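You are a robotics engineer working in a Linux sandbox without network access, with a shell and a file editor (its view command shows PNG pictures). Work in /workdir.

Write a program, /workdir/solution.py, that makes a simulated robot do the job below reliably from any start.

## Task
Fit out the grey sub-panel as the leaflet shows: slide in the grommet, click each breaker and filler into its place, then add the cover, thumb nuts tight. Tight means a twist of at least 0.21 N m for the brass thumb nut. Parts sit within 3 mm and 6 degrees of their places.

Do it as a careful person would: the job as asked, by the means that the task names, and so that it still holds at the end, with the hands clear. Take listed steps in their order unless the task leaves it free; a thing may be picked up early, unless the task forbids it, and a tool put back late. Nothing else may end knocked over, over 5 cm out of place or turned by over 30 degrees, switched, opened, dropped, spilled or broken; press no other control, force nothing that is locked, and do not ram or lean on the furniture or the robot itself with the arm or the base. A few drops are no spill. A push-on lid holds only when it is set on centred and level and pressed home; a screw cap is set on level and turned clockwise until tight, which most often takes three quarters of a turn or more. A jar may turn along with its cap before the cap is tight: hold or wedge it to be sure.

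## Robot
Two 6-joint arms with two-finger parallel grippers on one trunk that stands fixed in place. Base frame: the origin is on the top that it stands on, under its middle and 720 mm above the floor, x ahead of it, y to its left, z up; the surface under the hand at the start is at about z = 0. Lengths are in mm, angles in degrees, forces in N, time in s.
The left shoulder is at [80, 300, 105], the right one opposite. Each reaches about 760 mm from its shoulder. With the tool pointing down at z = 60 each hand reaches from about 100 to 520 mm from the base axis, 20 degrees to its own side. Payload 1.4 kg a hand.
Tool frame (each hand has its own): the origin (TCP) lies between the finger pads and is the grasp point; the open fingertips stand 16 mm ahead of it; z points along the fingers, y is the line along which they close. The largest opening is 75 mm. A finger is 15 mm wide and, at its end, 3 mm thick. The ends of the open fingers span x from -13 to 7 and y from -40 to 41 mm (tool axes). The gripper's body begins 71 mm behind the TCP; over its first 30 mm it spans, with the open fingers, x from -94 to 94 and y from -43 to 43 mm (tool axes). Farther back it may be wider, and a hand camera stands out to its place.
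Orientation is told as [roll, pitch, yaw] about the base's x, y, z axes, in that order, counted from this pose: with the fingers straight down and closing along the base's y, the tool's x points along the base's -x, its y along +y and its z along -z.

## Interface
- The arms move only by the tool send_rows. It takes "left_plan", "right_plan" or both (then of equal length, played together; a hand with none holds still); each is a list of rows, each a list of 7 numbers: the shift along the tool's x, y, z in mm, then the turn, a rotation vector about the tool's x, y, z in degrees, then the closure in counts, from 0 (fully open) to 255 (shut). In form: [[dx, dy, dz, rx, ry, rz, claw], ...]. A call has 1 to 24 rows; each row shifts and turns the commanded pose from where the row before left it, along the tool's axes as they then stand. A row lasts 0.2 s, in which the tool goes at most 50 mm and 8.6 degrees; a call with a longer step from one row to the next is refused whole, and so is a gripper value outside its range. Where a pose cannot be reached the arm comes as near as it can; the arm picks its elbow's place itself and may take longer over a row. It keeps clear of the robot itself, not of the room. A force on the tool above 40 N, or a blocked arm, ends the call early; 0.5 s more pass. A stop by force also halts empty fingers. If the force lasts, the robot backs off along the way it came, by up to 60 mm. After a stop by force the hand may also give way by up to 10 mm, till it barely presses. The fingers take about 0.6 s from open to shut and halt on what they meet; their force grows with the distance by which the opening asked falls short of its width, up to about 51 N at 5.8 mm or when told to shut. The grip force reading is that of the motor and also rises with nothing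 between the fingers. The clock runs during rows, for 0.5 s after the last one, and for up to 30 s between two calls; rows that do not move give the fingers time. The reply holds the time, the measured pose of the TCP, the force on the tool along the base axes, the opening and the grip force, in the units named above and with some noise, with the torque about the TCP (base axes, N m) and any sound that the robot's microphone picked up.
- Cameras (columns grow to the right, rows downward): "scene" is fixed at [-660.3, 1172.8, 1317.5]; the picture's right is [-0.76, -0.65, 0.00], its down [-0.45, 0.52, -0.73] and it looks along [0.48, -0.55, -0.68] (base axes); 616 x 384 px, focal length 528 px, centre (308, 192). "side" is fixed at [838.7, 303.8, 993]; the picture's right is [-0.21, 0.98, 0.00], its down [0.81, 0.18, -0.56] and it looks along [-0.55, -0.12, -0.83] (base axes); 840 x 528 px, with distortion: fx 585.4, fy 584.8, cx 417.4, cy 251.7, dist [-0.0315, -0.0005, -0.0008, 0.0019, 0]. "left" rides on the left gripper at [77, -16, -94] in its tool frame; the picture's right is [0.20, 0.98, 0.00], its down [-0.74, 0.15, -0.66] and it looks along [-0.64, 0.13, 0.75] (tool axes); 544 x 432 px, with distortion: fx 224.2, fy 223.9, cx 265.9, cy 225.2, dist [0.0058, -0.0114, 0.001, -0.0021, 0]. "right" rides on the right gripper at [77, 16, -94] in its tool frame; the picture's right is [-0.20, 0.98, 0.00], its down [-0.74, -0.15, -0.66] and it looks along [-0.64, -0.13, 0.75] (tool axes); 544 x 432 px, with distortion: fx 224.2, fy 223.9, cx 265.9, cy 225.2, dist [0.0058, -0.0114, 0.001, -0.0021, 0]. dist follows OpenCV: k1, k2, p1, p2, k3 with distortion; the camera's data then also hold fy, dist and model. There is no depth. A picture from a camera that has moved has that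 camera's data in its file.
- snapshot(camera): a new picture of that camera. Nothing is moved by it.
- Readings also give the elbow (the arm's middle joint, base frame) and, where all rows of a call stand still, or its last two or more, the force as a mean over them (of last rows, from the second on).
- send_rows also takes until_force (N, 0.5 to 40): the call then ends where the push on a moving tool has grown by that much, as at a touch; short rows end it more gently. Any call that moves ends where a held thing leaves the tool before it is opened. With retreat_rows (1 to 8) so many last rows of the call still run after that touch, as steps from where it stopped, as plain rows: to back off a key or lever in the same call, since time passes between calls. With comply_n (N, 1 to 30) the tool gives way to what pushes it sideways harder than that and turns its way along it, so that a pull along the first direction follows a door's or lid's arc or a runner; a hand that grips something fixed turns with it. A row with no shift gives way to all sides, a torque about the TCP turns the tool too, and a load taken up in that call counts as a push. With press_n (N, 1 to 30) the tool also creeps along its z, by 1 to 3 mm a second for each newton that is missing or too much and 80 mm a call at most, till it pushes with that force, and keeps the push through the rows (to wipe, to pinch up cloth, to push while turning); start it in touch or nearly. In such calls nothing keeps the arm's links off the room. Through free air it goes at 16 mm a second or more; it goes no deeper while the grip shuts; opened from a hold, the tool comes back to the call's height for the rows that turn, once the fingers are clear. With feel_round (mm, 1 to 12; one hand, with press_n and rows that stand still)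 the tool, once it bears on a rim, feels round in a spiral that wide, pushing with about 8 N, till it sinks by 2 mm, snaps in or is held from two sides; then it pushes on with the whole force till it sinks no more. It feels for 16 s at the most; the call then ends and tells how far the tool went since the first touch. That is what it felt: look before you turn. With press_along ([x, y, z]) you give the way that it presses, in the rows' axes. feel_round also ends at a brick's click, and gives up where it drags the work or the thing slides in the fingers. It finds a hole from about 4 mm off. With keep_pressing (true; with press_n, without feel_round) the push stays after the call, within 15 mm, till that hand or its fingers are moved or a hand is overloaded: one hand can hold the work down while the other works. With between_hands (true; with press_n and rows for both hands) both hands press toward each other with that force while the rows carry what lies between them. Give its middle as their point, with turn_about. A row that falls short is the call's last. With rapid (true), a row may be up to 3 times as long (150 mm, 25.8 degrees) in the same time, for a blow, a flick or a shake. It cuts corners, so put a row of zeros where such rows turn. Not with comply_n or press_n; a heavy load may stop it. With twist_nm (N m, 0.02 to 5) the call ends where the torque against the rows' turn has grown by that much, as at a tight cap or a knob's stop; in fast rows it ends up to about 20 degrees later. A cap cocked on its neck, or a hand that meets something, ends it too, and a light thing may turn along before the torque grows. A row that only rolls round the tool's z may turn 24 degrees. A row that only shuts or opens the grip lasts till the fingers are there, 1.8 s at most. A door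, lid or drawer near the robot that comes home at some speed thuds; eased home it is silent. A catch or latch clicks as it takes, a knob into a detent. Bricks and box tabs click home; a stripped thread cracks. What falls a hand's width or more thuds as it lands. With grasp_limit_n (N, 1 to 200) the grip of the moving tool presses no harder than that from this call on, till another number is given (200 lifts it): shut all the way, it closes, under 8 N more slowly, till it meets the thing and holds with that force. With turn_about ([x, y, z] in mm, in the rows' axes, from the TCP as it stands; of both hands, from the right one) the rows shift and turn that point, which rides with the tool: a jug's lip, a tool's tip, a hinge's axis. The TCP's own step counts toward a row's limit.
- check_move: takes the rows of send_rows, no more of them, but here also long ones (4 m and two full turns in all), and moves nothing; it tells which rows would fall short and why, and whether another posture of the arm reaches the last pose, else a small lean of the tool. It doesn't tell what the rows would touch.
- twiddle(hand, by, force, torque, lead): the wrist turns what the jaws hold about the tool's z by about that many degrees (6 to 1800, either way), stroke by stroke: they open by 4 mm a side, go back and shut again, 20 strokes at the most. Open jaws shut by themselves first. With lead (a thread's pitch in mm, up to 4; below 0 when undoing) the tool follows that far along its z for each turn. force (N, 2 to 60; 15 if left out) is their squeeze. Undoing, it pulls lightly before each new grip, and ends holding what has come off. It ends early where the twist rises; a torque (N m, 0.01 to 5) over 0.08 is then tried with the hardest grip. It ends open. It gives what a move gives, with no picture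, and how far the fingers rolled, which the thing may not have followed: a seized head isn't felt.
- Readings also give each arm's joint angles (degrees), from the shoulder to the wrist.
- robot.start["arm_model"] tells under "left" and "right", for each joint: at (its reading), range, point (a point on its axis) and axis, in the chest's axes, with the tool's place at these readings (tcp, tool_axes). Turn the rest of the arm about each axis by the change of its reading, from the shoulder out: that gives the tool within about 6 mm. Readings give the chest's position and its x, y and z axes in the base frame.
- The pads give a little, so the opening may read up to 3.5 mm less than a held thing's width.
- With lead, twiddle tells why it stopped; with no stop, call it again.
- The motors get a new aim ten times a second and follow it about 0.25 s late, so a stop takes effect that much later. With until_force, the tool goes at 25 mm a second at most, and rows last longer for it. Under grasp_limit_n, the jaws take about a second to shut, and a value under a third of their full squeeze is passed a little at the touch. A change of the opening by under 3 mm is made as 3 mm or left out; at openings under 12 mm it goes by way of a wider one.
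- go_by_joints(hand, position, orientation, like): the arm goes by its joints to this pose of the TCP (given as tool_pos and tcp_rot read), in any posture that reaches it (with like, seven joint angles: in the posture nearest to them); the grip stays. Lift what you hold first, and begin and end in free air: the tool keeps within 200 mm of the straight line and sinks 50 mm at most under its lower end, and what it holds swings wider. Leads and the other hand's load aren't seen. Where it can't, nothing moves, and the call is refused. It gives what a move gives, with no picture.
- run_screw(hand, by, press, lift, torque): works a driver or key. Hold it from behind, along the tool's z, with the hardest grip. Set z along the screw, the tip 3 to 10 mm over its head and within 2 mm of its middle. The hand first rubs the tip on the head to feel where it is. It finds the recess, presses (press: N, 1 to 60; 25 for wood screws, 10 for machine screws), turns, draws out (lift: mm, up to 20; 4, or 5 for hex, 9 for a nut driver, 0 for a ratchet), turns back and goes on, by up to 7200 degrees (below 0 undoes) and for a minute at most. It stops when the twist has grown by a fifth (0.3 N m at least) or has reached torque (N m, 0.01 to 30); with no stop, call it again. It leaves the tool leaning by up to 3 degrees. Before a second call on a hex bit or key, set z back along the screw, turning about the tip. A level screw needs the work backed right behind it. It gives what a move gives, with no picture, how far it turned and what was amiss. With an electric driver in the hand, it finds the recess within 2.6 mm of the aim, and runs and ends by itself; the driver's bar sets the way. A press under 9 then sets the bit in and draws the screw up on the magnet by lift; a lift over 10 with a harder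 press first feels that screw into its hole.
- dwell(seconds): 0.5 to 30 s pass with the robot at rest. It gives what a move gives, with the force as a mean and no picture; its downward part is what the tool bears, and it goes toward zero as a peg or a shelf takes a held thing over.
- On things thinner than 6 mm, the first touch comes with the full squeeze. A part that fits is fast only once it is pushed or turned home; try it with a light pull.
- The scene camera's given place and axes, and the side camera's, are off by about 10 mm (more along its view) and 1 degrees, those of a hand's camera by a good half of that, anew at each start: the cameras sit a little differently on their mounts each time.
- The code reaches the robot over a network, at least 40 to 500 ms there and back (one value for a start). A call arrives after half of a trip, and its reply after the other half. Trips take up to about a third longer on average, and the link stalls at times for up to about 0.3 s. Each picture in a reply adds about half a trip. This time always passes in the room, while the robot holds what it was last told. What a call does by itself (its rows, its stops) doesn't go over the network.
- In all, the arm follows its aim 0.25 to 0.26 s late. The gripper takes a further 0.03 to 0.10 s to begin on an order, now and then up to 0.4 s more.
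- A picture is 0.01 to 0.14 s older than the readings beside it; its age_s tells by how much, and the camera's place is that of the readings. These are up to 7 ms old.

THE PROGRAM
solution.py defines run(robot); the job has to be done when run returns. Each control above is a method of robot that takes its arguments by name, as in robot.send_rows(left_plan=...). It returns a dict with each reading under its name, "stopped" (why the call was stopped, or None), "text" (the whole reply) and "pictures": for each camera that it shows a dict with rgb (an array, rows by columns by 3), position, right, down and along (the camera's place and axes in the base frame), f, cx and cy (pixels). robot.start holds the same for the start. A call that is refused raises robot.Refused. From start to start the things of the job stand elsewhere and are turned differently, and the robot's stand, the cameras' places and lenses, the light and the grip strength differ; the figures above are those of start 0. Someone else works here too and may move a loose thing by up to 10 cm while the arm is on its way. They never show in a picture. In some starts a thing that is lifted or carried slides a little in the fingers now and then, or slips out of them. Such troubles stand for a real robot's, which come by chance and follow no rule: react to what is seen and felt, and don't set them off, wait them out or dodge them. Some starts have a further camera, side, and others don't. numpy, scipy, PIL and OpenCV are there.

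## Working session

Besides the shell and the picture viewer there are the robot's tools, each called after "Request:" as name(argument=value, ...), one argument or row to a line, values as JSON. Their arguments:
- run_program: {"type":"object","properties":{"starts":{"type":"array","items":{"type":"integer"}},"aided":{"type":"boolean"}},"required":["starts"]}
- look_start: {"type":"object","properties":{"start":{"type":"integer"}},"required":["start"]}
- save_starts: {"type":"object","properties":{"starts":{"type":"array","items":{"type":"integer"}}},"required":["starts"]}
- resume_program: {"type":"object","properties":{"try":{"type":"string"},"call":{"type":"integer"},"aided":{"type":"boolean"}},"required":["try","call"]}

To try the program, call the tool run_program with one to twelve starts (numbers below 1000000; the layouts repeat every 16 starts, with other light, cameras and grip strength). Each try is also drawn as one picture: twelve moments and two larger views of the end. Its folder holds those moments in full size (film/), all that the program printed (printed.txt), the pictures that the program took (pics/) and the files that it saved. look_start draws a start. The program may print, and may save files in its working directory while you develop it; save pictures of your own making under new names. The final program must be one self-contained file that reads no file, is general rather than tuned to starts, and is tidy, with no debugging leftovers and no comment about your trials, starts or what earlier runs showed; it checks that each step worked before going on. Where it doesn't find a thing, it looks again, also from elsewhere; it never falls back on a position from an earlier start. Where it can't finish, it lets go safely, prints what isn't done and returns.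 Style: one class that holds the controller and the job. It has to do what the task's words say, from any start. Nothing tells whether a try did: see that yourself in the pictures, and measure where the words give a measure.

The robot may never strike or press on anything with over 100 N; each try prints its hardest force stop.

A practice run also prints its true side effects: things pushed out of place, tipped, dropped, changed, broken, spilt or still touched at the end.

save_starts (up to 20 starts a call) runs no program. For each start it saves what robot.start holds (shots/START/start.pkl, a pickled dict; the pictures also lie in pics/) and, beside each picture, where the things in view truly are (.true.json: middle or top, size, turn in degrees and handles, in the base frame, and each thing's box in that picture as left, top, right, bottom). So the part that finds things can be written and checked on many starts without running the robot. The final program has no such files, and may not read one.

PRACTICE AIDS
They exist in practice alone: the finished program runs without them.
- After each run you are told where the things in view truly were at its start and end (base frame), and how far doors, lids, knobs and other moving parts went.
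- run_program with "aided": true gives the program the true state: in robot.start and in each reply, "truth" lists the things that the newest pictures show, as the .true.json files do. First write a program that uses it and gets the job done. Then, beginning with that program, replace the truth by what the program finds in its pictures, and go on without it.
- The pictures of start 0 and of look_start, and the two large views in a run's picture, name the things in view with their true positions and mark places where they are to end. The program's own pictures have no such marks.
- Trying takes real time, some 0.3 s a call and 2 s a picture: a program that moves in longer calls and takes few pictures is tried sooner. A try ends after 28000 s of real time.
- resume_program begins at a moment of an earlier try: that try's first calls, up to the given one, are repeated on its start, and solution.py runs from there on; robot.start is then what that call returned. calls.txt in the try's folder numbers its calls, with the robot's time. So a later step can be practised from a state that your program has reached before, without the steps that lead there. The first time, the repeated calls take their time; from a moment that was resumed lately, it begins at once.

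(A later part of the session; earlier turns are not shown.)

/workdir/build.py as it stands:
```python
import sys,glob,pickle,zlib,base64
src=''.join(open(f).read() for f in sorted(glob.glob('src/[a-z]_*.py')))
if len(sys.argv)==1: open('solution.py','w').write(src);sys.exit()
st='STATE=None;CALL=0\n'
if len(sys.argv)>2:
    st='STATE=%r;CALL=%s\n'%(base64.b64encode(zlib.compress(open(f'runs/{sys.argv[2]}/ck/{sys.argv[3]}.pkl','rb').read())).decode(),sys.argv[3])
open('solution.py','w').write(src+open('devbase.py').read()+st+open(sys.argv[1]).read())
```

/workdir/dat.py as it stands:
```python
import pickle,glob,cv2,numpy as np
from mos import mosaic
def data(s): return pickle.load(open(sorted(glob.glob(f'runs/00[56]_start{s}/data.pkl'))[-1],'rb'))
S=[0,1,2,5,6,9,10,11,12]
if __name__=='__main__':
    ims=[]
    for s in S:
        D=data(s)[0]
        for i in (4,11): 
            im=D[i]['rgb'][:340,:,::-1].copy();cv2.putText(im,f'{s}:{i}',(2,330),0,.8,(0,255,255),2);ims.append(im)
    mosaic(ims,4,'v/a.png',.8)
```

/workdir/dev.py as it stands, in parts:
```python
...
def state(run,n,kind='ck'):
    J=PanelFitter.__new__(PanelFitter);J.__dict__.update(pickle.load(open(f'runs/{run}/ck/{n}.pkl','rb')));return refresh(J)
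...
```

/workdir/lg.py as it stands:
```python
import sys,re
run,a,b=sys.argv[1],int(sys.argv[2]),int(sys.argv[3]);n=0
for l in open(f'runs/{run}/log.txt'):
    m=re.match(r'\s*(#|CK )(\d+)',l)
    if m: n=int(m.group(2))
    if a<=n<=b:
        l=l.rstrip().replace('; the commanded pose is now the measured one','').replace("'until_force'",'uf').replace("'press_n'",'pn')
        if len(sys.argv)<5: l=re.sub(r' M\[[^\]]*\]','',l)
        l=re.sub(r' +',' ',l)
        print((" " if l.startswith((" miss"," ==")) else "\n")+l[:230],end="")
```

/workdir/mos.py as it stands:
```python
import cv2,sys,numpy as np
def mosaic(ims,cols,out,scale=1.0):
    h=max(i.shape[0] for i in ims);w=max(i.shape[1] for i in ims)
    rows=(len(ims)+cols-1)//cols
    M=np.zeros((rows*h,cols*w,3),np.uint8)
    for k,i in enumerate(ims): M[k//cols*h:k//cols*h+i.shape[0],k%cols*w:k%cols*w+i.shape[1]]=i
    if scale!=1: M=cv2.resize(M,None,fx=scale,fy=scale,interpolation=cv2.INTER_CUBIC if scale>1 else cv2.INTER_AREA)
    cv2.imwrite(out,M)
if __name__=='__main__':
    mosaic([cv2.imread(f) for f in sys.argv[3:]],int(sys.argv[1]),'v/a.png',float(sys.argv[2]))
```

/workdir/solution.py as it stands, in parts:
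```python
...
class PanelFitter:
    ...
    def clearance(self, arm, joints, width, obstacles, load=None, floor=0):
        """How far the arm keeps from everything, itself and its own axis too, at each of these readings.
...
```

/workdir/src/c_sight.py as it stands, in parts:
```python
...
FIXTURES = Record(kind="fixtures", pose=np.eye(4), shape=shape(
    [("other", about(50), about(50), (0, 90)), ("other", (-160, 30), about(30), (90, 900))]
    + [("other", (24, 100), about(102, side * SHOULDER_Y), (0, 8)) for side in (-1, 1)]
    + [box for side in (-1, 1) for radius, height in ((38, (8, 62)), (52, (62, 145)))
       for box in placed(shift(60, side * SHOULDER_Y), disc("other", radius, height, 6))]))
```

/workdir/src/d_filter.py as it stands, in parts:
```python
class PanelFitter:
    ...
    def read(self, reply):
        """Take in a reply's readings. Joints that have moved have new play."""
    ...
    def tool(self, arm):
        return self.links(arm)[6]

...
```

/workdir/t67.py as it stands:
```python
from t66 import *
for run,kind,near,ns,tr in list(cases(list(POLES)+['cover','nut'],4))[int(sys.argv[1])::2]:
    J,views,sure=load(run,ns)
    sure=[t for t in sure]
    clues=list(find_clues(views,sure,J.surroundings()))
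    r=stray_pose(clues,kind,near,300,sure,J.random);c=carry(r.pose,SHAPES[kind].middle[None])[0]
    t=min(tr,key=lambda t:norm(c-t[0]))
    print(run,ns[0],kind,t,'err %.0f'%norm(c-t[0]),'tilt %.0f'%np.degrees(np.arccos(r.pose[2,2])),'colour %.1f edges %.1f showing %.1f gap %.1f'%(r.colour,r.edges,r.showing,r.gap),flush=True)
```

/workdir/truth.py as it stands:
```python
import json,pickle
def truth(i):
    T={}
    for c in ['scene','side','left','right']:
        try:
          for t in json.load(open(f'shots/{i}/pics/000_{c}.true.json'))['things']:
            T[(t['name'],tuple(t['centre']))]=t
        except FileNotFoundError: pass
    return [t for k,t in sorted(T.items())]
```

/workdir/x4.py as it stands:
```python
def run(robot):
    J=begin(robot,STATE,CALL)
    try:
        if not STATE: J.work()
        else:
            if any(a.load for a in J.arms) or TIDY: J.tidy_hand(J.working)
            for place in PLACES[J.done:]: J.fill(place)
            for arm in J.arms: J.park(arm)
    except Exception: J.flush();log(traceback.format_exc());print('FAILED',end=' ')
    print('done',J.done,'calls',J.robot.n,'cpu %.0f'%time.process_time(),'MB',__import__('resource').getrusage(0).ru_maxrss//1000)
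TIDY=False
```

```bash
cd /workdir && export OMP_NUM_THREADS=1 OPENBLAS_NUM_THREADS=1 && grep "STRAY\|ERR\|DROP" runs/029_start15/log.txt | cut -c1-220; sed -i "s/'err %.0f'%norm(c-t\[0\])/c.round(),'err %.0f'%norm(c-t[0])/" t67.py
```

```text
ERR the grommet is not where it was 
ERR the grommet is not where it was 
DROP green [-92. 107.  96.]
ERR the green has slipped out of the fingers 
STRAY? green [249. 238. 139.] [207, 209, 211, 213, 215, 217, 220, 222] truth [((327.0, 160.0, 50.0), 99)]
  STRAY= [361. 151.  50.] tilt 98 colour 1.1 edges 2.2 showing 5.4 gap -0.0 [388. 137.  54. 115.  71. -93.]
  STRAY= [361. 151.  50.] tilt 98 colour 0.3 edges 2.2 showing 5.1 gap -0.3 [388. 137.  54. 114.  71. -94.]
ERR the green has met something on its way down 
DROP yellow [ 2. 58. 99.]
ERR the yellow has slipped out of the fingers 
STRAY? yellow [339. 188. 143.] [361, 363, 365, 367, 369, 371, 373, 375] truth [((239.0, 229.0, 28.0), 89), ((450.0, 25.0, 12.0), 90)]
  STRAY= [276. 223.  28.] tilt 88 colour -1.3 edges 3.6 showing 7.8 gap -0.6 [305. 215.  27. -87.  25.  76.]
  STRAY= [276. 223.  28.] tilt 88 colour -1.4 edges 3.0 showing 6.0 gap -0.2 [305. 215.  27. -88.  25.  75.]
DROP yellow [-95.  28. 104.]
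ERR the yellow has slipped out of the fingers 
STRAY? yellow [237. 159. 146.] [587, 589, 591, 593, 595, 597, 599, 601] truth [((283.0, 161.0, 43.0), 132), ((340.0, 154.0, 45.0), 2)]
  STRAY= [318. 154.  43.] tilt 133 colour -0.4 edges 3.2 showing 7.4 gap -0.9 [ 336.  166.   64. -136.   20.  106.]
  STRAY= [318. 154.  43.] tilt 130 colour -0.9 edges 2.7 showing 5.9 gap 0.2 [ 337.  166.   63. -132.   18.  106.]
```

```bash
cd /workdir && rm -rf runs/016_* runs/020_* runs/028_* runs/025_start{0,2,4,7}; python3 build.py x4.py && tail -14 solution.py | head -4 && (setsid nohup sh -c 'for i in $(seq 60); do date; free -m | sed -n 2p; ps aux --sort=-rss | head -4 | cut -c1-150; sleep 60; done' > mon.txt 2>&1 &)
```

```text
    setattr(Dev,name,g)
for _n in('settle','press'): _wrap(_n)
STATE=None;CALL=0
def run(robot):
```

Request:
run_program(
  starts=[104,107,108,109,110,111,96,98,101,103,105,102],
  aided=true,
)

```text
start 104: the program ran to its end; ended at 2020 s after 1140 calls; force stops 0; side effects: none; picture: runs/030_start104/film.png
truly, at the start (base frame, mm): black cable grommet middle [372.0, 644.0, 17.0], turned -40.0 degrees; grey panel cover middle [276.0, 457.0, 13.0], turned 8.0 degrees; green double breaker middle [434.0, -149.0, 25.0], turned -1.0 degrees; yellow single breaker middle [143.0, -212.0, 12.0], turned -162.0 degrees; blue single breaker middle [311.0, -106.0, 12.0], turned -47.0 degrees; yellow single breaker middle [466.0, 106.0, 12.0], turned -172.0 degrees; white blank filler middle [108.0, -77.0, 12.0], turned 122.0 degrees; blue single breaker middle [442.0, -360.0, 12.0], turned -58.0 degrees; white blank filler middle [261.0, -207.0, 12.0], turned -51.0 degrees; yellow single breaker middle [333.0, -346.0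, 12.0], turned -133.0 degrees; blue single breaker middle [126.0, 38.0, 12.0], turned -85.0 degrees; red double breaker middle [424.0, -43.0, 25.0], turned -29.0 degrees; brass thumb nut middle [470.0, 292.0, 9.0], turned 173.0 degrees; brass thumb nut middle [118.0, 635.0, 9.0], turned -27.0 degrees; leaflet middle [619.0, 140.0, 133.0], turned -90.0 degrees
truly, at the end (base frame, mm): black cable grommet middle [189.0, 140.0, 39.0], turned 90.0 degrees; grey panel cover middle [294.0, 141.0, 69.0], turned -90.0 degrees; green double breaker middle [340.0, 192.0, 46.0], turned 90.0 degrees; yellow single breaker middle [250.0, 154.0, 45.0], turned -90.0 degrees; blue single breaker middle [339.0, 127.0, 45.0], turned -90.0 degrees; yellow single breaker middle [340.0, 102.0, 45.0], turned -90.0 degrees; white blank filler middle [250.0, 179.0, 42.0], turned -90.0 degrees; blue single breaker middle [250.0, 128.0, 45.0], turned -90.0 degrees; white blank filler middle [340.0, 77.0, 42.0], turned 90.0 degrees; yellow single breaker middle [340.0, 153.0, 45.0], turned -90.0 degrees; blue single breaker middle [250.0, 204.0, 45.0], turned -90.0 degrees; red double breaker middle [250.0, 89.0, 45.0], turned -90.0 degrees; brass thumb nut middle [295.0, 243.0, 68.0], turned 67.0 degrees; brass thumb nut middle [295.0, 37.0, 68.0], turned -39.0 degrees; handle dome middle [245.0, -805.0, 16.0], turned -90.0 degrees
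72 the grommet is not where it was; 79 the grommet is not where it was; 400 the fingers do not get to the yellow; done 14 calls 1140 cpu 81 MB 259

start 107: the program ran to its end; ended at 1840 s after 1005 calls; force stops 2, the hardest at 43 N; side effects: none; picture: runs/030_start107/film.png
truly, at the start (base frame, mm): black cable grommet middle [420.0, 264.0, 17.0], turned 162.0 degrees; grey panel cover middle [285.0, 58.0, 13.0], turned -157.0 degrees; green double breaker middle [473.0, -394.0, 25.0], turned -52.0 degrees; yellow single breaker middle [323.0, -769.0, 12.0], turned -14.0 degrees; blue single breaker middle [528.0, -559.0, 12.0], turned -4.0 degrees; yellow single breaker middle [446.0, -494.0, 12.0], turned 177.0 degrees; white blank filler middle [358.0, -671.0, 12.0], turned -141.0 degrees; blue single breaker middle [153.0, -460.0, 12.0], turned -152.0 degrees; white blank filler middle [303.0, -546.0, 12.0], turned -126.0 degrees; yellow single breaker middle [94.0, -589.0, 12.0], turned -154.0 degrees; blue single breaker middle [264.0, -681.0, 12.0], turned 93.0 degrees; red double breaker middle [392.0, -588.0, 31.0], turned -88.0 degrees; brass thumb nut middle [294.0, 277.0, 9.0], turned 64.0 degrees; brass thumb nut middle [147.0, 299.0, 9.0], turned -153.0 degrees
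truly, at the end (base frame, mm): black cable grommet middle [189.0, -260.0, 39.0], turned 90.0 degrees; grey panel cover middle [296.0, -260.0, 69.0], turned -90.0 degrees; green double breaker middle [340.0, -209.0, 45.0], turned 89.0 degrees; yellow single breaker middle [250.0, -247.0, 45.0], turned 90.0 degrees; blue single breaker middle [250.0, -273.0, 45.0], turned 90.0 degrees; yellow single breaker middle [340.0, -247.0, 45.0], turned 89.0 degrees; white blank filler middle [250.0, -221.0, 41.0], turned 90.0 degrees; blue single breaker middle [340.0, -272.0, 45.0], turned 90.0 degrees; white blank filler middle [340.0, -323.0, 41.0], turned 90.0 degrees; yellow single breaker middle [340.0, -297.0, 45.0], turned 90.0 degrees; blue single breaker middle [250.0, -196.0, 45.0], turned 90.0 degrees; red double breaker middle [250.0, -311.0, 45.0], turned -90.0 degrees; brass thumb nut middle [295.0, -157.0, 68.0], turned 150.0 degrees; brass thumb nut middle [295.0, -363.0, 68.0], turned -22.0 degrees
done 14 calls 1005 cpu 75 MB 481

start 108: the program ran to its end; ended at 2318 s after 1331 calls; force stops 0; side effects: none; picture: runs/030_start108/film.png
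truly, at the start (base frame, mm): black cable grommet middle [305.0, 291.0, 17.0], turned -27.0 degrees; grey panel cover middle [314.0, 120.0, 13.0], turned 6.0 degrees; green double breaker middle [508.0, -537.0, 25.0], turned -59.0 degrees; yellow single breaker middle [171.0, -493.0, 12.0], turned -23.0 degrees; blue single breaker middle [298.0, -481.0, 12.0], turned 175.0 degrees; yellow single breaker middle [128.0, -117.0, 12.0], turned 128.0 degrees; white blank filler middle [254.0, -376.0, 12.0], turned -81.0 degrees; blue single breaker middle [139.0, -623.0, 12.0], turned -24.0 degrees; white blank filler middle [296.0, -569.0, 12.0], turned -178.0 degrees; yellow single breaker middle [149.0, -210.0, 12.0], turned 81.0 degrees; blue single breaker middle [461.0, -303.0, 12.0], turned 20.0 degrees; red double breaker middle [421.0, -437.0, 25.0], turned -144.0 degrees; brass thumb nut middle [294.0, 376.0, 9.0], turned -40.0 degrees; brass thumb nut middle [487.0, 341.0, 9.0], turned -35.0 degrees; leaflet middle [619.0, -160.0, 133.0], turned -90.0 degrees
truly, at the end (base frame, mm): black cable grommet middle [189.0, -160.0, 39.0], turned -90.0 degrees; grey panel cover middle [295.0, -159.0, 69.0], turned 90.0 degrees; green double breaker middle [340.0, -110.0, 45.0], turned -91.0 degrees; blue single breaker middle [340.0, -173.0, 45.0], turned 90.0 degrees; yellow single breaker middle [340.0, -198.0, 45.0], turned 90.0 degrees; white blank filler middle [340.0, -224.0, 41.0], turned 90.0 degrees; blue single breaker middle [250.0, -173.0, 45.0], turned 89.0 degrees; white blank filler middle [250.0, -121.0, 41.0], turned -90.0 degrees; yellow single breaker middle [250.0, -146.0, 45.0], turned 90.0 degrees; blue single breaker middle [250.0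, -96.0, 45.0], turned -90.0 degrees; red double breaker middle [250.0, -211.0, 45.0], turned 90.0 degrees; brass thumb nut middle [295.0, -57.0, 68.0], turned 149.0 degrees; brass thumb nut middle [295.0, -263.0, 68.0], turned 141.0 degrees
done 14 calls 1331 cpu 84 MB 446

start 109: the program ran to its end; ended at 1966 s after 1226 calls; force stops 0; side effects: none; picture: runs/030_start109/film.png
truly, at the start (base frame, mm): black cable grommet middle [319.0, 695.0, 17.0], turned 154.0 degrees; grey panel cover middle [310.0, 425.0, 13.0], turned 0.0 degrees; green double breaker middle [105.0, 99.0, 25.0], turned -110.0 degrees; yellow single breaker middle [340.0, -197.0, 12.0], turned 162.0 degrees; blue single breaker middle [466.0, 107.0, 12.0], turned -2.0 degrees; yellow single breaker middle [171.0, -93.0, 12.0], turned -127.0 degrees; white blank filler middle [374.0, -301.0, 12.0], turned -68.0 degrees; blue single breaker middle [238.0, -362.0, 12.0], turned -155.0 degrees; white blank filler middle [352.0, -67.0, 12.0], turned 2.0 degrees; yellow single breaker middle [66.0, -146.0, 12.0], turned 23.0 degrees; blue single breaker middle [461.0, -60.0, 12.0], turned -121.0 degrees; red double breaker middle [462.0, -198.0, 25.0], turned -45.0 degrees; brass thumb nut middle [385.0, 284.0, 9.0], turned -85.0 degrees; brass thumb nut middle [406.0, 591.0, 9.0], turned -64.0 degrees; leaflet middle [620.0, 136.0, 133.0], turned -90.0 degrees
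truly, at the end (base frame, mm): black cable grommet middle [188.0, 140.0, 39.0], turned 90.0 degrees; grey panel cover middle [294.0, 141.0, 69.0], turned -90.0 degrees; green double breaker middle [339.0, 191.0, 45.0], turned 90.0 degrees; yellow single breaker middle [340.0, 102.0, 45.0], turned -90.0 degrees; blue single breaker middle [250.0, 203.0, 45.0], turned -90.0 degrees; yellow single breaker middle [341.0, 153.0, 46.0], turned 90.0 degrees; white blank filler middle [250.0, 178.0, 41.0], turned -90.0 degrees; blue single breaker middle [250.0, 128.0, 45.0], turned -90.0 degrees; white blank filler middle [340.0, 77.0, 42.0], turned -90.0 degrees; yellow single breaker middle [250.0, 153.0, 45.0], turned -90.0 degrees; blue single breaker middle [340.0, 127.0, 45.0], turned -90.0 degrees; red double breaker middle [250.0, 89.0, 45.0], turned -89.0 degrees; brass thumb nut middle [295.0, 243.0, 68.0], turned 84.0 degrees; brass thumb nut middle [295.0, 37.0, 68.0], turned -78.0 degrees; handle dome middle [245.0, -805.0, 16.0], turned -90.0 degrees
256 the yellow has slipped out of the fingers; 341 the yellow has slipped out of the fingers; done 14 calls 1226 cpu 115 MB 527

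start 110: the program ran to its end; ended at 1904 s after 936 calls; force stops 0; side effects: none; picture: runs/030_start110/film.png
truly, at the start (base frame, mm): black cable grommet middle [503.0, 632.0, 17.0], turned -11.0 degrees; grey panel cover middle [274.0, 449.0, 13.0], turned -170.0 degrees; green double breaker middle [471.0, -51.0, 25.0], turned -10.0 degrees; yellow single breaker middle [355.0, -71.0, 12.0], turned 89.0 degrees; blue single breaker middle [141.0, 53.0, 12.0], turned 31.0 degrees; yellow single breaker middle [470.0, -157.0, 12.0], turned -173.0 degrees; white blank filler middle [380.0, -183.0, 12.0], turned 92.0 degrees; blue single breaker middle [133.0, -89.0, 12.0], turned -145.0 degrees; white blank filler middle [211.0, -337.0, 12.0], turned 126.0 degrees; yellow single breaker middle [455.0, 78.0, 12.0], turned -67.0 degrees; blue single breaker middle [430.0, -305.0, 12.0], turned -165.0 degrees; red double breaker middle [283.0, -190.0, 25.0], turned 123.0 degrees; brass thumb nut middle [563.0, 502.0, 9.0], turned 156.0 degrees; brass thumb nut middle [340.0, 624.0, 9.0], turned -61.0 degrees; leaflet middle [621.0, 142.0, 133.0], turned -90.0 degrees
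truly, at the end (base frame, mm): black cable grommet middle [188.0, 140.0, 39.0], turned -90.0 degrees; grey panel cover middle [294.0, 141.0, 69.0], turned 90.0 degrees; green double breaker middle [339.0, 191.0, 45.0], turned -90.0 degrees; yellow single breaker middle [340.0, 153.0, 45.0], turned -90.0 degrees; blue single breaker middle [250.0, 128.0, 45.0], turned -90.0 degrees; yellow single breaker middle [250.0, 153.0, 45.0], turned 90.0 degrees; white blank filler middle [340.0, 77.0, 42.0], turned -90.0 degrees; blue single breaker middle [339.0, 128.0, 46.0], turned -90.0 degrees; white blank filler middle [250.0, 178.0, 42.0], turned -90.0 degrees; yellow single breaker middle [340.0, 102.0, 45.0], turned 90.0 degrees; blue single breaker middle [250.0, 204.0, 45.0], turned -90.0 degrees; red double breaker middle [250.0, 90.0, 45.0], turned -90.0 degrees; brass thumb nut middle [295.0, 37.0, 68.0], turned -61.0 degrees; brass thumb nut middle [295.0, 243.0, 68.0], turned -56.0 degrees; handle dome middle [245.0, -805.0, 16.0], turned -90.0 degrees
done 14 calls 936 cpu 76 MB 295

start 111: the program ran to its end; ended at 2230 s after 1275 calls; force stops 1, the hardest at 60 N; side effects: none; picture: runs/030_start111/film.png
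truly, at the start (base frame, mm): black cable grommet middle [110.0, 515.0, 17.0], turned 114.0 degrees; grey panel cover middle [457.0, 546.0, 13.0], turned -1.0 degrees; green double breaker middle [307.0, -175.0, 25.0], turned -179.0 degrees; yellow single breaker middle [409.0, -108.0, 12.0], turned 18.0 degrees; blue single breaker middle [189.0, -374.0, 12.0], turned -177.0 degrees; yellow single breaker middle [227.0, -278.0, 12.0], turned 33.0 degrees; white blank filler middle [46.0, -112.0, 12.0], turned 148.0 degrees; blue single breaker middle [334.0, -282.0, 12.0], turned -147.0 degrees; white blank filler middle [75.0, 103.0, 12.0], turned -130.0 degrees; yellow single breaker middle [450.0, 25.0, 12.0], turned -111.0 degrees; blue single breaker middle [506.0, -141.0, 12.0], turned 139.0 degrees; red double breaker middle [303.0, -74.0, 25.0], turned -143.0 degrees; brass thumb nut middle [53.0, 508.0, 9.0], turned -83.0 degrees; brass thumb nut middle [267.0, 667.0, 9.0], turned -94.0 degrees; leaflet middle [622.0, 150.0, 133.0], turned -90.0 degrees
truly, at the end (base frame, mm): black cable grommet middle [189.0, 139.0, 39.0], turned -90.0 degrees; grey panel cover middle [295.0, 139.0, 69.0], turned -90.0 degrees; green double breaker middle [340.0, 191.0, 45.0], turned 90.0 degrees; yellow single breaker middle [340.0, 153.0, 45.0], turned -90.0 degrees; blue single breaker middle [250.0, 128.0, 45.0], turned -90.0 degrees; yellow single breaker middle [250.0, 154.0, 45.0], turned -90.0 degrees; white blank filler middle [340.0, 77.0, 42.0], turned 90.0 degrees; blue single breaker middle [250.0, 204.0, 45.0], turned 90.0 degrees; white blank filler middle [250.0, 179.0, 41.0], turned -90.0 degrees; yellow single breaker middle [340.0, 103.0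, 45.0], turned -90.0 degrees; blue single breaker middle [339.0, 128.0, 45.0], turned -90.0 degrees; red double breaker middle [250.0, 89.0, 45.0], turned 90.0 degrees; brass thumb nut middle [295.0, 243.0, 68.0], turned 48.0 degrees; brass thumb nut middle [295.0, 37.0, 68.0], turned -5.0 degrees; handle dome middle [245.0, -805.0, 16.0], turned -90.0 degrees
81 the grommet is not where it was; 87 the grommet is not where it was; 463 the right hand has met something; 470 tidy: the right hand has met something; done 14 calls 1275 cpu 92 MB 297

start 96: the program ran to its end; ended at 1873 s after 1050 calls; force stops 0; side effects: none; picture: runs/030_start96/film.png
truly, at the start (base frame, mm): black cable grommet middle [161.0, 609.0, 17.0], turned 90.0 degrees; grey panel cover middle [289.0, 421.0, 13.0], turned 7.0 degrees; green double breaker middle [449.0, 169.0, 25.0], turned -121.0 degrees; yellow single breaker middle [396.0, -35.0, 12.0], turned 110.0 degrees; blue single breaker middle [514.0, -158.0, 12.0], turned 167.0 degrees; yellow single breaker middle [127.0, -11.0, 12.0], turned 150.0 degrees; white blank filler middle [133.0, -126.0, 12.0], turned 40.0 degrees; blue single breaker middle [400.0, -186.0, 12.0], turned 41.0 degrees; white blank filler middle [286.0, -271.0, 12.0], turned -174.0 degrees; yellow single breaker middle [276.0, -114.0, 12.0], turned 156.0 degrees; blue single breaker middle [115.0, 126.0, 12.0], turned 104.0 degrees; red double breaker middle [234.0, -368.0, 25.0], turned 114.0 degrees; brass thumb nut middle [536.0, 489.0, 9.0], turned -58.0 degrees; brass thumb nut middle [509.0, 405.0, 9.0], turned -110.0 degrees; leaflet middle [609.0, 141.0, 133.0], turned -91.0 degrees
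truly, at the end (base frame, mm): black cable grommet middle [188.0, 140.0, 39.0], turned -90.0 degrees; grey panel cover middle [296.0, 140.0, 69.0], turned -90.0 degrees; green double breaker middle [340.0, 191.0, 45.0], turned 90.0 degrees; yellow single breaker middle [340.0, 103.0, 45.0], turned -90.0 degrees; blue single breaker middle [340.0, 128.0, 45.0], turned -90.0 degrees; yellow single breaker middle [250.0, 153.0, 45.0], turned -90.0 degrees; white blank filler middle [340.0, 76.0, 42.0], turned -90.0 degrees; blue single breaker middle [250.0, 127.0, 45.0], turned -90.0 degrees; white blank filler middle [250.0, 179.0, 42.0], turned -90.0 degrees; yellow single breaker middle [340.0, 154.0, 45.0], turned -90.0 degrees; blue single breaker middle [250.0, 204.0, 45.0], turned -90.0 degrees; red double breaker middle [250.0, 89.0, 45.0], turned -90.0 degrees; brass thumb nut middle [295.0, 37.0, 68.0], turned 56.0 degrees; brass thumb nut middle [295.0, 243.0, 68.0], turned 124.0 degrees; handle dome middle [245.0, -805.0, 16.0], turned -90.0 degrees
744 the red has slipped out of the fingers; done 14 calls 1050 cpu 78 MB 279

start 98: the program ran to its end; ended at 2321 s after 1047 calls; force stops 1, the hardest at 43 N; side effects: none; picture: runs/030_start98/film.png
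truly, at the start (base frame, mm): black cable grommet middle [421.0, 754.0, 17.0], turned -121.0 degrees; grey panel cover middle [134.0, 620.0, 13.0], turned 146.0 degrees; green double breaker middle [229.0, 152.0, 25.0], turned 119.0 degrees; yellow single breaker middle [431.0, 102.0, 12.0], turned -65.0 degrees; blue single breaker middle [374.0, 201.0, 31.0], turned 91.0 degrees; yellow single breaker middle [76.0, -84.0, 12.0], turned -23.0 degrees; white blank filler middle [216.0, 56.0, 12.0], turned -43.0 degrees; blue single breaker middle [341.0, 83.0, 12.0], turned 80.0 degrees; white blank filler middle [212.0, -45.0, 12.0], turned -93.0 degrees; yellow single breaker middle [297.0, -57.0, 12.0], turned -154.0 degrees; blue single breaker middle [419.0, -21.0, 12.0], turned 111.0 degrees; red double breaker middle [-3.0, 150.0, 25.0], turned 131.0 degrees; brass thumb nut middle [333.0, 799.0, 9.0], turned -54.0 degrees; brass thumb nut middle [259.0, 855.0, 9.0], turned 177.0 degrees; leaflet middle [604.0, 241.0, 133.0], turned -89.0 degrees; handle dome middle [330.0, -605.0, 16.0], turned -90.0 degrees
truly, at the end (base frame, mm): black cable grommet middle [188.0, 341.0, 39.0], turned -90.0 degrees; grey panel cover middle [295.0, 340.0, 69.0], turned 90.0 degrees; green double breaker middle [340.0, 391.0, 45.0], turned -90.0 degrees; yellow single breaker middle [340.0, 302.0, 45.0], turned -90.0 degrees; blue single breaker middle [340.0, 327.0, 45.0], turned 90.0 degrees; yellow single breaker middle [250.0, 353.0, 45.0], turned -90.0 degrees; white blank filler middle [340.0, 276.0, 41.0], turned 89.0 degrees; blue single breaker middle [250.0, 404.0, 45.0], turned -90.0 degrees; white blank filler middle [250.0, 378.0, 41.0], turned 90.0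 degrees; yellow single breaker middle [340.0, 353.0, 45.0], turned -90.0 degrees; blue single breaker middle [250.0, 328.0, 45.0], turned 90.0 degrees; red double breaker middle [250.0, 289.0, 45.0], turned -89.0 degrees; brass thumb nut middle [295.0, 443.0, 68.0], turned 42.0 degrees; brass thumb nut middle [295.0, 237.0, 68.0], turned -23.0 degrees; handle dome middle [245.0, -605.0, 16.0], turned -90.0 degrees; handle dome middle [330.0, -605.0, 16.0], turned -90.0 degrees
93 the fingers do not get to the grommet; 145 the green is not where it was; 509 the white has slipped out of the fingers; done 14 calls 1047 cpu 92 MB 324

start 101: the program ran to its end; ended at 1706 s after 929 calls; force stops 0; side effects: none; picture: runs/030_start101/film.png
truly, at the start (base frame, mm): black cable grommet middle [299.0, 269.0, 17.0], turned -88.0 degrees; grey panel cover middle [327.0, 62.0, 13.0], turned 2.0 degrees; green double breaker middle [337.0, -738.0, 25.0], turned 72.0 degrees; yellow single breaker middle [388.0, -548.0, 12.0], turned -89.0 degrees; blue single breaker middle [42.0, -512.0, 12.0], turned -136.0 degrees; yellow single breaker middle [218.0, -535.0, 12.0], turned -130.0 degrees; white blank filler middle [393.0, -432.0, 12.0], turned 103.0 degrees; blue single breaker middle [200.0, -768.0, 12.0], turned 130.0 degrees; white blank filler middle [194.0, -631.0, 12.0], turned -95.0 degrees; yellow single breaker middle [327.0, -645.0, 12.0], turned 150.0 degrees; blue single breaker middle [168.0, -404.0, 12.0], turned 5.0 degrees; red double breaker middle [517.0, -550.0, 25.0], turned -38.0 degrees; brass thumb nut middle [104.0, -76.0, 9.0], turned -25.0 degrees; brass thumb nut middle [463.0, 238.0, 9.0], turned -66.0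 degrees; leaflet middle [620.0, -271.0, 133.0], turned -89.0 degrees
truly, at the end (base frame, mm): black cable grommet middle [189.0, -260.0, 39.0], turned -90.0 degrees; grey panel cover middle [294.0, -261.0, 69.0], turned 90.0 degrees; green double breaker middle [340.0, -209.0, 45.0], turned -90.0 degrees; yellow single breaker middle [250.0, -247.0, 45.0], turned 90.0 degrees; blue single breaker middle [250.0, -272.0, 45.0], turned 90.0 degrees; yellow single breaker middle [340.0, -298.0, 45.0], turned -90.0 degrees; white blank filler middle [250.0, -221.0, 41.0], turned 90.0 degrees; blue single breaker middle [340.0, -272.0, 45.0], turned 90.0 degrees; white blank filler middle [339.0, -324.0, 42.0], turned 91.0 degrees; yellow single breaker middle [340.0, -247.0, 45.0], turned -90.0 degrees; blue single breaker middle [250.0, -196.0, 45.0], turned -90.0 degrees; red double breaker middle [250.0, -311.0, 45.0], turned 90.0 degrees; brass thumb nut middle [295.0, -157.0, 68.0], turned -94.0 degrees; brass thumb nut middle [295.0, -363.0, 68.0], turned -7.0 degrees
done 14 calls 929 cpu 68 MB 291

start 103: the program ran to its end; ended at 2149 s after 1285 calls; force stops 1, the hardest at 43 N; side effects: none; picture: runs/030_start103/film.png
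truly, at the start (base frame, mm): black cable grommet middle [127.0, 450.0, 17.0], turned -139.0 degrees; grey panel cover middle [355.0, 440.0, 13.0], turned -5.0 degrees; green double breaker middle [432.0, -201.0, 25.0], turned 170.0 degrees; yellow single breaker middle [16.0, -118.0, 12.0], turned -34.0 degrees; blue single breaker middle [107.0, 118.0, 12.0], turned 25.0 degrees; yellow single breaker middle [108.0, -70.0, 12.0], turned 9.0 degrees; white blank filler middle [265.0, -84.0, 12.0], turned -1.0 degrees; blue single breaker middle [161.0, -313.0, 12.0], turned 2.0 degrees; white blank filler middle [398.0, -315.0, 12.0], turned 5.0 degrees; yellow single breaker middle [232.0, -188.0, 12.0], turned 28.0 degrees; blue single breaker middle [437.0, 104.0, 12.0], turned 98.0 degrees; red double breaker middle [437.0, -29.0, 25.0], turned -150.0 degrees; brass thumb nut middle [277.0, 636.0, 9.0], turned -167.0 degrees; brass thumb nut middle [341.0, 731.0, 9.0], turned -138.0 degrees; leaflet middle [609.0, 172.0, 133.0], turned -92.0 degrees
truly, at the end (base frame, mm): black cable grommet middle [189.0, 140.0, 39.0], turned 90.0 degrees; grey panel cover middle [294.0, 140.0, 69.0], turned -90.0 degrees; green double breaker middle [340.0, 191.0, 45.0], turned -89.0 degrees; yellow single breaker middle [250.0, 153.0, 45.0], turned -90.0 degrees; blue single breaker middle [250.0, 204.0, 45.0], turned -90.0 degrees; yellow single breaker middle [340.0, 154.0, 45.0], turned -90.0 degrees; white blank filler middle [340.0, 77.0, 41.0], turned -90.0 degrees; blue single breaker middle [250.0, 128.0, 45.0], turned -90.0 degrees; white blank filler middle [250.0, 178.0, 41.0], turned -90.0 degrees; yellow single breaker middle [340.0, 102.0, 45.0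], turned -90.0 degrees; blue single breaker middle [340.0, 128.0, 45.0], turned -90.0 degrees; red double breaker middle [250.0, 89.0, 45.0], turned -90.0 degrees; brass thumb nut middle [295.0, 243.0, 68.0], turned 107.0 degrees; brass thumb nut middle [295.0, 37.0, 68.0], turned 171.0 degrees; handle dome middle [245.0, -805.0, 16.0], turned -90.0 degrees
110 the green has slipped out of the fingers; 214 the yellow has slipped out of the fingers; 343 the blue has slipped out of the fingers; 379 the blue has slipped out of the fingers; 397 the blue lies badly in the fingers; 433 the blue has slipped out of the fingers; 686 the blue has slipped out of the fingers; 813 the yellow has slipped out of the fingers; 852 the yellow has slipped out of the fingers; done 14 calls 1285 cpu 129 MB 528

start 105: the program ran to its end; ended at 1829 s after 1071 calls; force stops 2, the hardest at 42 N; side effects: none; picture: runs/030_start105/film.png
truly, at the start (base frame, mm): black cable grommet middle [62.0, 67.0, 17.0], turned 104.0 degrees; grey panel cover middle [293.0, 64.0, 13.0], turned -12.0 degrees; green double breaker middle [434.0, -438.0, 25.0], turned 66.0 degrees; yellow single breaker middle [388.0, -634.0, 12.0], turned -16.0 degrees; blue single breaker middle [365.0, -545.0, 12.0], turned 88.0 degrees; yellow single breaker middle [143.0, -279.0, 31.0], turned -175.0 degrees; white blank filler middle [535.0, -615.0, 12.0], turned -115.0 degrees; blue single breaker middle [100.0, -497.0, 12.0], turned -113.0 degrees; white blank filler middle [228.0, -558.0, 12.0], turned -101.0 degrees; yellow single breaker middle [67.0, -640.0, 12.0], turned -81.0 degrees; blue single breaker middle [341.0, -435.0, 12.0], turned -13.0 degrees; red double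 breaker middle [298.0, -652.0, 25.0], turned 62.0 degrees; brass thumb nut middle [239.0, 288.0, 9.0], turned 55.0 degrees; brass thumb nut middle [507.0, 9.0, 9.0], turned -165.0 degrees
truly, at the end (base frame, mm): black cable grommet middle [189.0, -260.0, 39.0], turned -90.0 degrees; grey panel cover middle [296.0, -260.0, 69.0], turned 90.0 degrees; green double breaker middle [340.0, -209.0, 45.0], turned -90.0 degrees; yellow single breaker middle [340.0, -298.0, 45.0], turned 90.0 degrees; blue single breaker middle [340.0, -272.0, 45.0], turned 90.0 degrees; yellow single breaker middle [250.0, -247.0, 45.0], turned 90.0 degrees; white blank filler middle [250.0, -221.0, 42.0], turned -90.0 degrees; blue single breaker middle [250.0, -196.0, 45.0], turned 90.0 degrees; white blank filler middle [340.0, -323.0, 41.0], turned 90.0 degrees; yellow single breaker middle [340.0, -247.0, 45.0], turned 90.0 degrees; blue single breaker middle [250.0, -272.0, 45.0], turned 90.0 degrees; red double breaker middle [250.0, -311.0, 45.0], turned 90.0 degrees; brass thumb nut middle [295.0, -363.0, 68.0], turned -30.0 degrees; brass thumb nut middle [295.0, -157.0, 68.0], turned 86.0 degrees
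111 the grommet lies badly in the fingers; 942 the nut is not where it was; done 14 calls 1071 cpu 90 MB 721

start 102: the program ran to its end; ended at 2377 s after 1542 calls; force stops 0; side effects: none; picture: runs/030_start102/film.png
truly, at the start (base frame, mm): black cable grommet middle [246.0, 546.0, 17.0], turned -123.0 degrees; grey panel cover middle [394.0, 383.0, 13.0], turned 4.0 degrees; green double breaker middle [436.0, -53.0, 25.0], turned 104.0 degrees; yellow single breaker middle [346.0, -282.0, 12.0], turned 11.0 degrees; blue single breaker middle [81.0, -152.0, 12.0], turned 2.0 degrees; yellow single breaker middle [372.0, -172.0, 12.0], turned 56.0 degrees; white blank filler middle [244.0, -212.0, 12.0], turned -126.0 degrees; blue single breaker middle [430.0, -388.0, 12.0], turned 167.0 degrees; white blank filler middle [230.0, -406.0, 12.0], turned -79.0 degrees; yellow single breaker middle [460.0, 42.0, 12.0], turned -173.0 degrees; blue single breaker middle [110.0, -8.0, 12.0], turned 47.0 degrees; red double breaker middle [496.0, -227.0, 25.0], turned -50.0 degrees; brass thumb nut middle [440.0, 548.0, 9.0], turned 73.0 degrees; brass thumb nut middle [456.0, 201.0, 9.0], turned -32.0 degrees; leaflet middle [619.0, 40.0, 133.0], turned -90.0 degrees
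truly, at the end (base frame, mm): black cable grommet middle [189.0, 41.0, 39.0], turned 90.0 degrees; grey panel cover middle [296.0, 41.0, 69.0], turned -90.0 degrees; green double breaker middle [340.0, 92.0, 45.0], turned 90.0 degrees; yellow single breaker middle [341.0, 2.0, 46.0], turned 90.0 degrees; blue single breaker middle [250.0, 27.0, 45.0], turned 90.0 degrees; yellow single breaker middle [340.0, 53.0, 45.0], turned 90.0 degrees; white blank filler middle [250.0, 79.0, 41.0], turned -90.0 degrees; blue single breaker middle [340.0, 28.0, 45.0], turned -91.0 degrees; white blank filler middle [340.0, -23.0, 42.0], turned -90.0 degrees; yellow single breaker middle [250.0, 54.0, 45.0], turned 90.0 degrees; blue single breaker middle [250.0, 104.0, 45.0], turned 90.0 degrees; red double breaker middle [250.0, -11.0, 45.0], turned -90.0 degrees; brass thumb nut middle [295.0, -63.0, 68.0], turned -177.0 degrees; brass thumb nut middle [295.0, 143.0, 68.0], turned -103.0 degrees
979 the left arm is held up; done 14 calls 1542 cpu 101 MB 475
```

```bash
cd /workdir && grep -n "stopped in\|leant on" runs/030_*/log.txt | grep -v "until_force\|twist_nm\|left the tool" | cut -c1-250 | sed 's/runs.030_//; s/log.txt:[0-9]*: *//; s/; the commanded.*//' | head -30; tail -8 mon.txt; grep Mem mon.txt | awk '{print $3}' | sort -n | tail -1
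```

```text
start111/#79 l 3  t175 F[-0.1, 0.3, -1.1] M[-0.03, 0.0, 0.0] w35.9 stopped in row 3 (left hand): the arm was blocked
start111/#425 l 2  t724 F[0.4, 0.3, -0.1] M[0.07, 0.04, -0.01] w75.0 the left forearm leant on something, up to 6 N
start111/#474 r 8  t803 F[-1.8, 0.6, 0.8] M[-0.01, 0.02, 0.01] w58.0 stopped in row 7 (right hand): the force on the tool passed its limit at 60 N (the readings are from after the stop)
start111/#692 l 1  t1154 F[-0.1, 0.2, -0.3] M[0.02, -0.01, -0.06] w75.0 stopped in row 1 (left hand): the arm was blocked
bash: line 265: setsid: command not found
```

```bash
cd /workdir && python3 lg.py 030_start111 452 472 | cut -c1-330
```

```text
 #452 r 2 t769 F[1.4, 0.2, -0.1] w75.0  miss [-0.2 1.1 0.7 0. -0. 0.4]
 #453 r 5 {uf: 20} t772 F[0.0, -0.4, 0.6] w75.0  miss [ 0.1 -0.4 0.9 0.7 0. 0.2]
 #454 look r whi74:0.77/0.7
 #455 r 2 t773 F[-0.9, 0.2, -1.2] w75.0  miss [-0.9 -0.1 -1.6 -0.4 0.1 -0.2]
 #456 r 2 t774 F[0.1, 0.5, -0.8] w75.0  miss [-0.3 0.3 -0.3 -0.1 -0.1 -0.2]
 #457 r 3 t776 F[-0.4, -0.8, 0.0] w57.1
 #458 r 5 t777 F[-0.6, 0.5, -1.4] w57.1  miss [-0.9 -1.9 -2.2 -0.4 0.3 -0.1]
 #459 r 24 t783 F[-0.8, 0.1, -0.4] w57.1
 #460 look r red27:0.99/1.7 blu60:0.88/3.8 LOAD True 0.03>1.00 [ 0.2 -0.7 0.8]
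 #461 r 5 {uf: 15} t785 F[2.3, 1.3, 6.8] w57.1  miss [ 1.6 -0.5 10.3 0.2 -0.1 -0.2]
 #462 r 3 t786 F[3.9, -0.6, 16.8] w57.1  miss [ 2.4 1.4 13.5 -0.4 0.1 -0.9]
 #463 r 2 t788 F[5.4, 1.7, 24.8] w57.1  miss [ 1.6 0.9 12.8 -0.4 0.4 -0.8]
ERR the right hand has met something
CK 463 tidy t788 cpu 55
 #465 check right hand would fall short: row 14 (row 14: the arm would meet the robot's body; short by 32.0 mm and 1.0 degrees; another posture of the arm reaches
 #464 look r LOAD True 1.00>1.00 [-0. -0. -0.]
 #466 r 2 t789 F[-1.9, -1.6, 8.8] w57.1
 #467 look r red27:0.89/0.8 blu60:0.87/3.0 LOAD True 1.00>1.00 [ 0. -0. -0.]
 #468 r 3 {uf: 15} t792 F[-2.9, -2.5, 12.4] w57.1  miss [-11.3 -3. 11.9 -2.1 5.2 -1.5]
 #469 r 4 t793 F[-3.6, -3.0, 16.7] w57.1  miss [-9.4 -1.1 15.2 -2. 4.8 -1.4]
 #470 r 4 t794 F[-5.1, -4.9, 22.8] w57.1  miss [-9.1 -0.3 14.9 -2. 4.5 -1.1]
ERR the right hand has met something
CK 470 tidy t794 cpu 56
 #472 check every row is in reach
 #471 look r LOAD True 1.00>1.00 [-0. -0. -0.]
```

```bash
cd /workdir && export OMP_NUM_THREADS=1 OPENBLAS_NUM_THREADS=1 && python3 lg.py 030_start111 449 451 | cut -c1-200; python3 lg.py 030_start111 473 482 | cut -c1-200; cat > t68.py <<'EOF'
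from dev import *
import warnings;warnings.filterwarnings('ignore','Gimbal')
def pose6(T): return np.r_[T[:3,3],Rotation.from_matrix(T[:3,:3]).as_euler('xyz',degrees=True)].round()
J=state(sys.argv[1],int(sys.argv[2]));a=J.working
print(a.name,a.joints,pose6(J.tool(a)),J.tool(a)[:3,2])
for t in J.things: print(t.kind,t.number,pose6(t.pose),t.sightings,'%.0f'%J.clearance(a,a.joints[None],a.width,[t],floor=-1e9)[0])
print('floor',J.clearance(a,a.joints[None],a.width,[]), 'fix',J.clearance(a,a.joints[None],a.width,[FIXTURES],floor=-1e9))
EOF
python3 t68.py 030_start111 463; ls runs/030_start111 runs/030_start111/film; cat ovs.py
```

```text
 #449 r 24 t766 F[1.9, -0.6, 0.5] w75.0
 #450 r 7 t768 F[0.9, 0.1, 0.3] w75.0
 #451 look r pan7:0.78/1.9 whi74:0.82/0.2 red27:0.77/0.5 whi20:0.76/1.3

 #473 r 24 t801 F[0.5, -0.2, -0.8] w58.0
 #474 r 8 t803 F[-1.8, 0.6, 0.8] w58.0 stopped in row 7 (right hand): the force on the tool passed its limit at 60 N (the readings are from after the stop)
 #475 r 11 t806 F[-0.3, -0.3, 0.2] w58.0
 #476 look r pan7:0.67/2.7 red27:0.06/0.3! yel31:0.00/0.0! red75:0.89/0.4 yel76:0.77/2.4 LOAD True 0.35>0.71 [ 0.2 -1.4 -0.4]
 #477 r 3 {uf: 15} t809 F[-0.1, 0.0, -0.3] w58.0  miss [ 0. -0.6 0.9 -0.1 0.2 -0.2]
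 #478 r 2 t810 F[-1.1, -0.2, 1.1] w58.0  miss [-0.4 0.2 -0.2 -0.2 0.2 -0.2]
 #479 r 4 {pn: 3} t812 F[0.4, 0.2, 2.2] w58.0
 #480 r 3 t813 F[-0.5, 0.4, 1.0] w72.9
 #481 r 7 t815 F[0.4, -0.8, -0.4] w72.9  miss [ 0.1 -0.6 -1.1 0.2 0.1 -0.1]
 #482 look r pan7:0.62/1.2 whi77:0.84/1.1 yel76:0.79/0.7 red75:0.86/0.4
CK 482 advance 5 white missing ['red', 'yellow'] t815 cpu 58
right [ 13.91  26.28  22.7   -9.28  32.46 -41.89] [ 232. -148.   53. -179.  -45.  145.] [-0.59  0.38 -0.71]
panel 7 [328. 133.   0.   0.   0.  -2.] 33 40
white 20 [ 88.  82.  12.  90.  -0. 138.] 10 40
red 27 [355. -65.  25.  90.  -0. -54.] 20 32
leaflet 30 [560. 135.  -2.   0.   0.  -2.] 11 40
yellow 31 [ 222. -303.   12.   90.   -0.  121.] 11 24
blue 46 [ 382. -278.   12.   90.   -0.  -59.] 9 37
nut 52 [ 324.  663.    0.    0.    0. -113.] 5 40
nut 57 [107. 516.   0.   0.   0.  35.] 7 40
blue 60 [ 238. -382.   12.   90.   -0.  -89.] 4 40
cover 51 [511. 535.   0.   0.   0.  87.] 4 40
floor [21.82] fix [40.]
runs/030_start111:
calls.txt
ck
film
film.png
lk
log.txt
ov
pics
printed.txt
solution.py

runs/030_start111/film:
00_0s.png
01_62s.png
02_120s.png
03_223s.png
04_350s.png
05_537s.png
06_776s.png
07_955s.png
08_1176s.png
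09_1526s.png
10_1880s.png
11_2230s.png
import sys,cv2,glob
from mos import mosaic
run=sys.argv[1];cols=int(sys.argv[2]);sc=float(sys.argv[3]);box=[int(v) for v in sys.argv[4].split(',')] if ',' in sys.argv[4] else None
ims=[]
for n in sys.argv[5 if box else 4:]:
    im=cv2.imread(f'runs/{run}/ov/{n}.jpg')
    if box: im=im[box[1]:box[3],box[0]:box[2]].copy();cv2.putText(im,n,(2,im.shape[0]-6),0,.6,(0,255,255),2)
    ims.append(im)
mosaic(ims,cols,'v/a.png',sc)
```

```bash
cd /workdir && python3 ovs.py 030_start111 3 0.55 451 460 464 467 471 476; grep "TAKE" runs/030_start111/log.txt | sed -n 12,20p | cut -c1-150; python3 - <<'EOF'
import pickle,zlib
for n in (460,471,476,482):
    tr=pickle.loads(zlib.decompress(open(f'runs/030_start111/lk/{n}.pkl','rb').read()))[3]
    print(n,[(t['name'][:5],t['centre'],t['tilt']) for t in tr if t['centre'][1]<0])
EOF
```

```text
TAKE blue71 left tilt 0 w 58 at [ 184.  -74.    0.    0.    0. -154.] -> [373. 118.  14.   0.   0. 178.] last True cost 9
TAKE yellow10 right tilt 160 w 61 at [492.  40.  12.  90.  -0. -22.] -> [432. -94.  12.  90.   0.   3.] last False cost 29
TAKE yellow72 right tilt 45 w 58 at [433. -93.  12.  90.   0.   3.] -> [ 198. -106.    0.    0.    0. -160.] last False cost 21
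TAKE yellow73 left tilt 8 w 58 at [ 196. -104.    0.    0.    0. -160.] -> [372.  93.  14.   0.   0. 178.] last True cost 10
TAKE white19 left tilt 90 w 58 at [ 47. -98.  12.  90.   0.  56.] -> [182. -56.  12.  90.   0.  21.] last False cost 31
TAKE white74 right tilt 45 w 58 at [182. -54.  12.  90.   0.  21.] -> [ 225. -145.    0.    0.    0. -123.] last False cost 23
TAKE white77 left tilt 16 w 58 at [ 232. -145.    0.    0.    0.   48.] -> [371.  68.  14.   0.   0.  -2.] last True cost 13
TAKE blue46 right tilt 90 w 58 at [ 382. -278.   12.   90.   -0.  -59.] -> [ 418. -186.   12.   90.    0. -130.] last False cost 30
TAKE blue78 left tilt 45 w 58 at [ 418. -187.   12.   90.    0. -130.] -> [287. 345.   0.   0.   0.  21.] last False cost 20
460 [('blue ', [189.0, -374.0, 12.0], 90), ('yello', [269.0, -229.0, 12.0], 90), ('white', [202.0, -137.0, 65.0], 2), ('blue ', [334.0, -282.0, 12.0], 90), ('red d', [303.0, -74.0, 25.0], 90)]
471 [('blue ', [189.0, -374.0, 12.0], 90), ('yello', [271.0, -226.0, 12.0], 90), ('white', [213.0, -131.0, 47.0], 5), ('blue ', [334.0, -282.0, 12.0], 90), ('red d', [303.0, -74.0, 25.0], 90)]
476 [('blue ', [189.0, -374.0, 12.0], 90), ('yello', [299.0, -208.0, 12.0], 90), ('white', [206.0, -137.0, 62.0], 3), ('blue ', [334.0, -282.0, 12.0], 90), ('red d', [321.0, -60.0, 25.0], 90)]
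482 [('blue ', [189.0, -374.0, 12.0], 90), ('yello', [299.0, -208.0, 12.0], 90), ('white', [208.0, -138.0, 27.0], 0), ('blue ', [334.0, -282.0, 12.0], 90), ('red d', [321.0, -60.0, 25.0], 90)]
```

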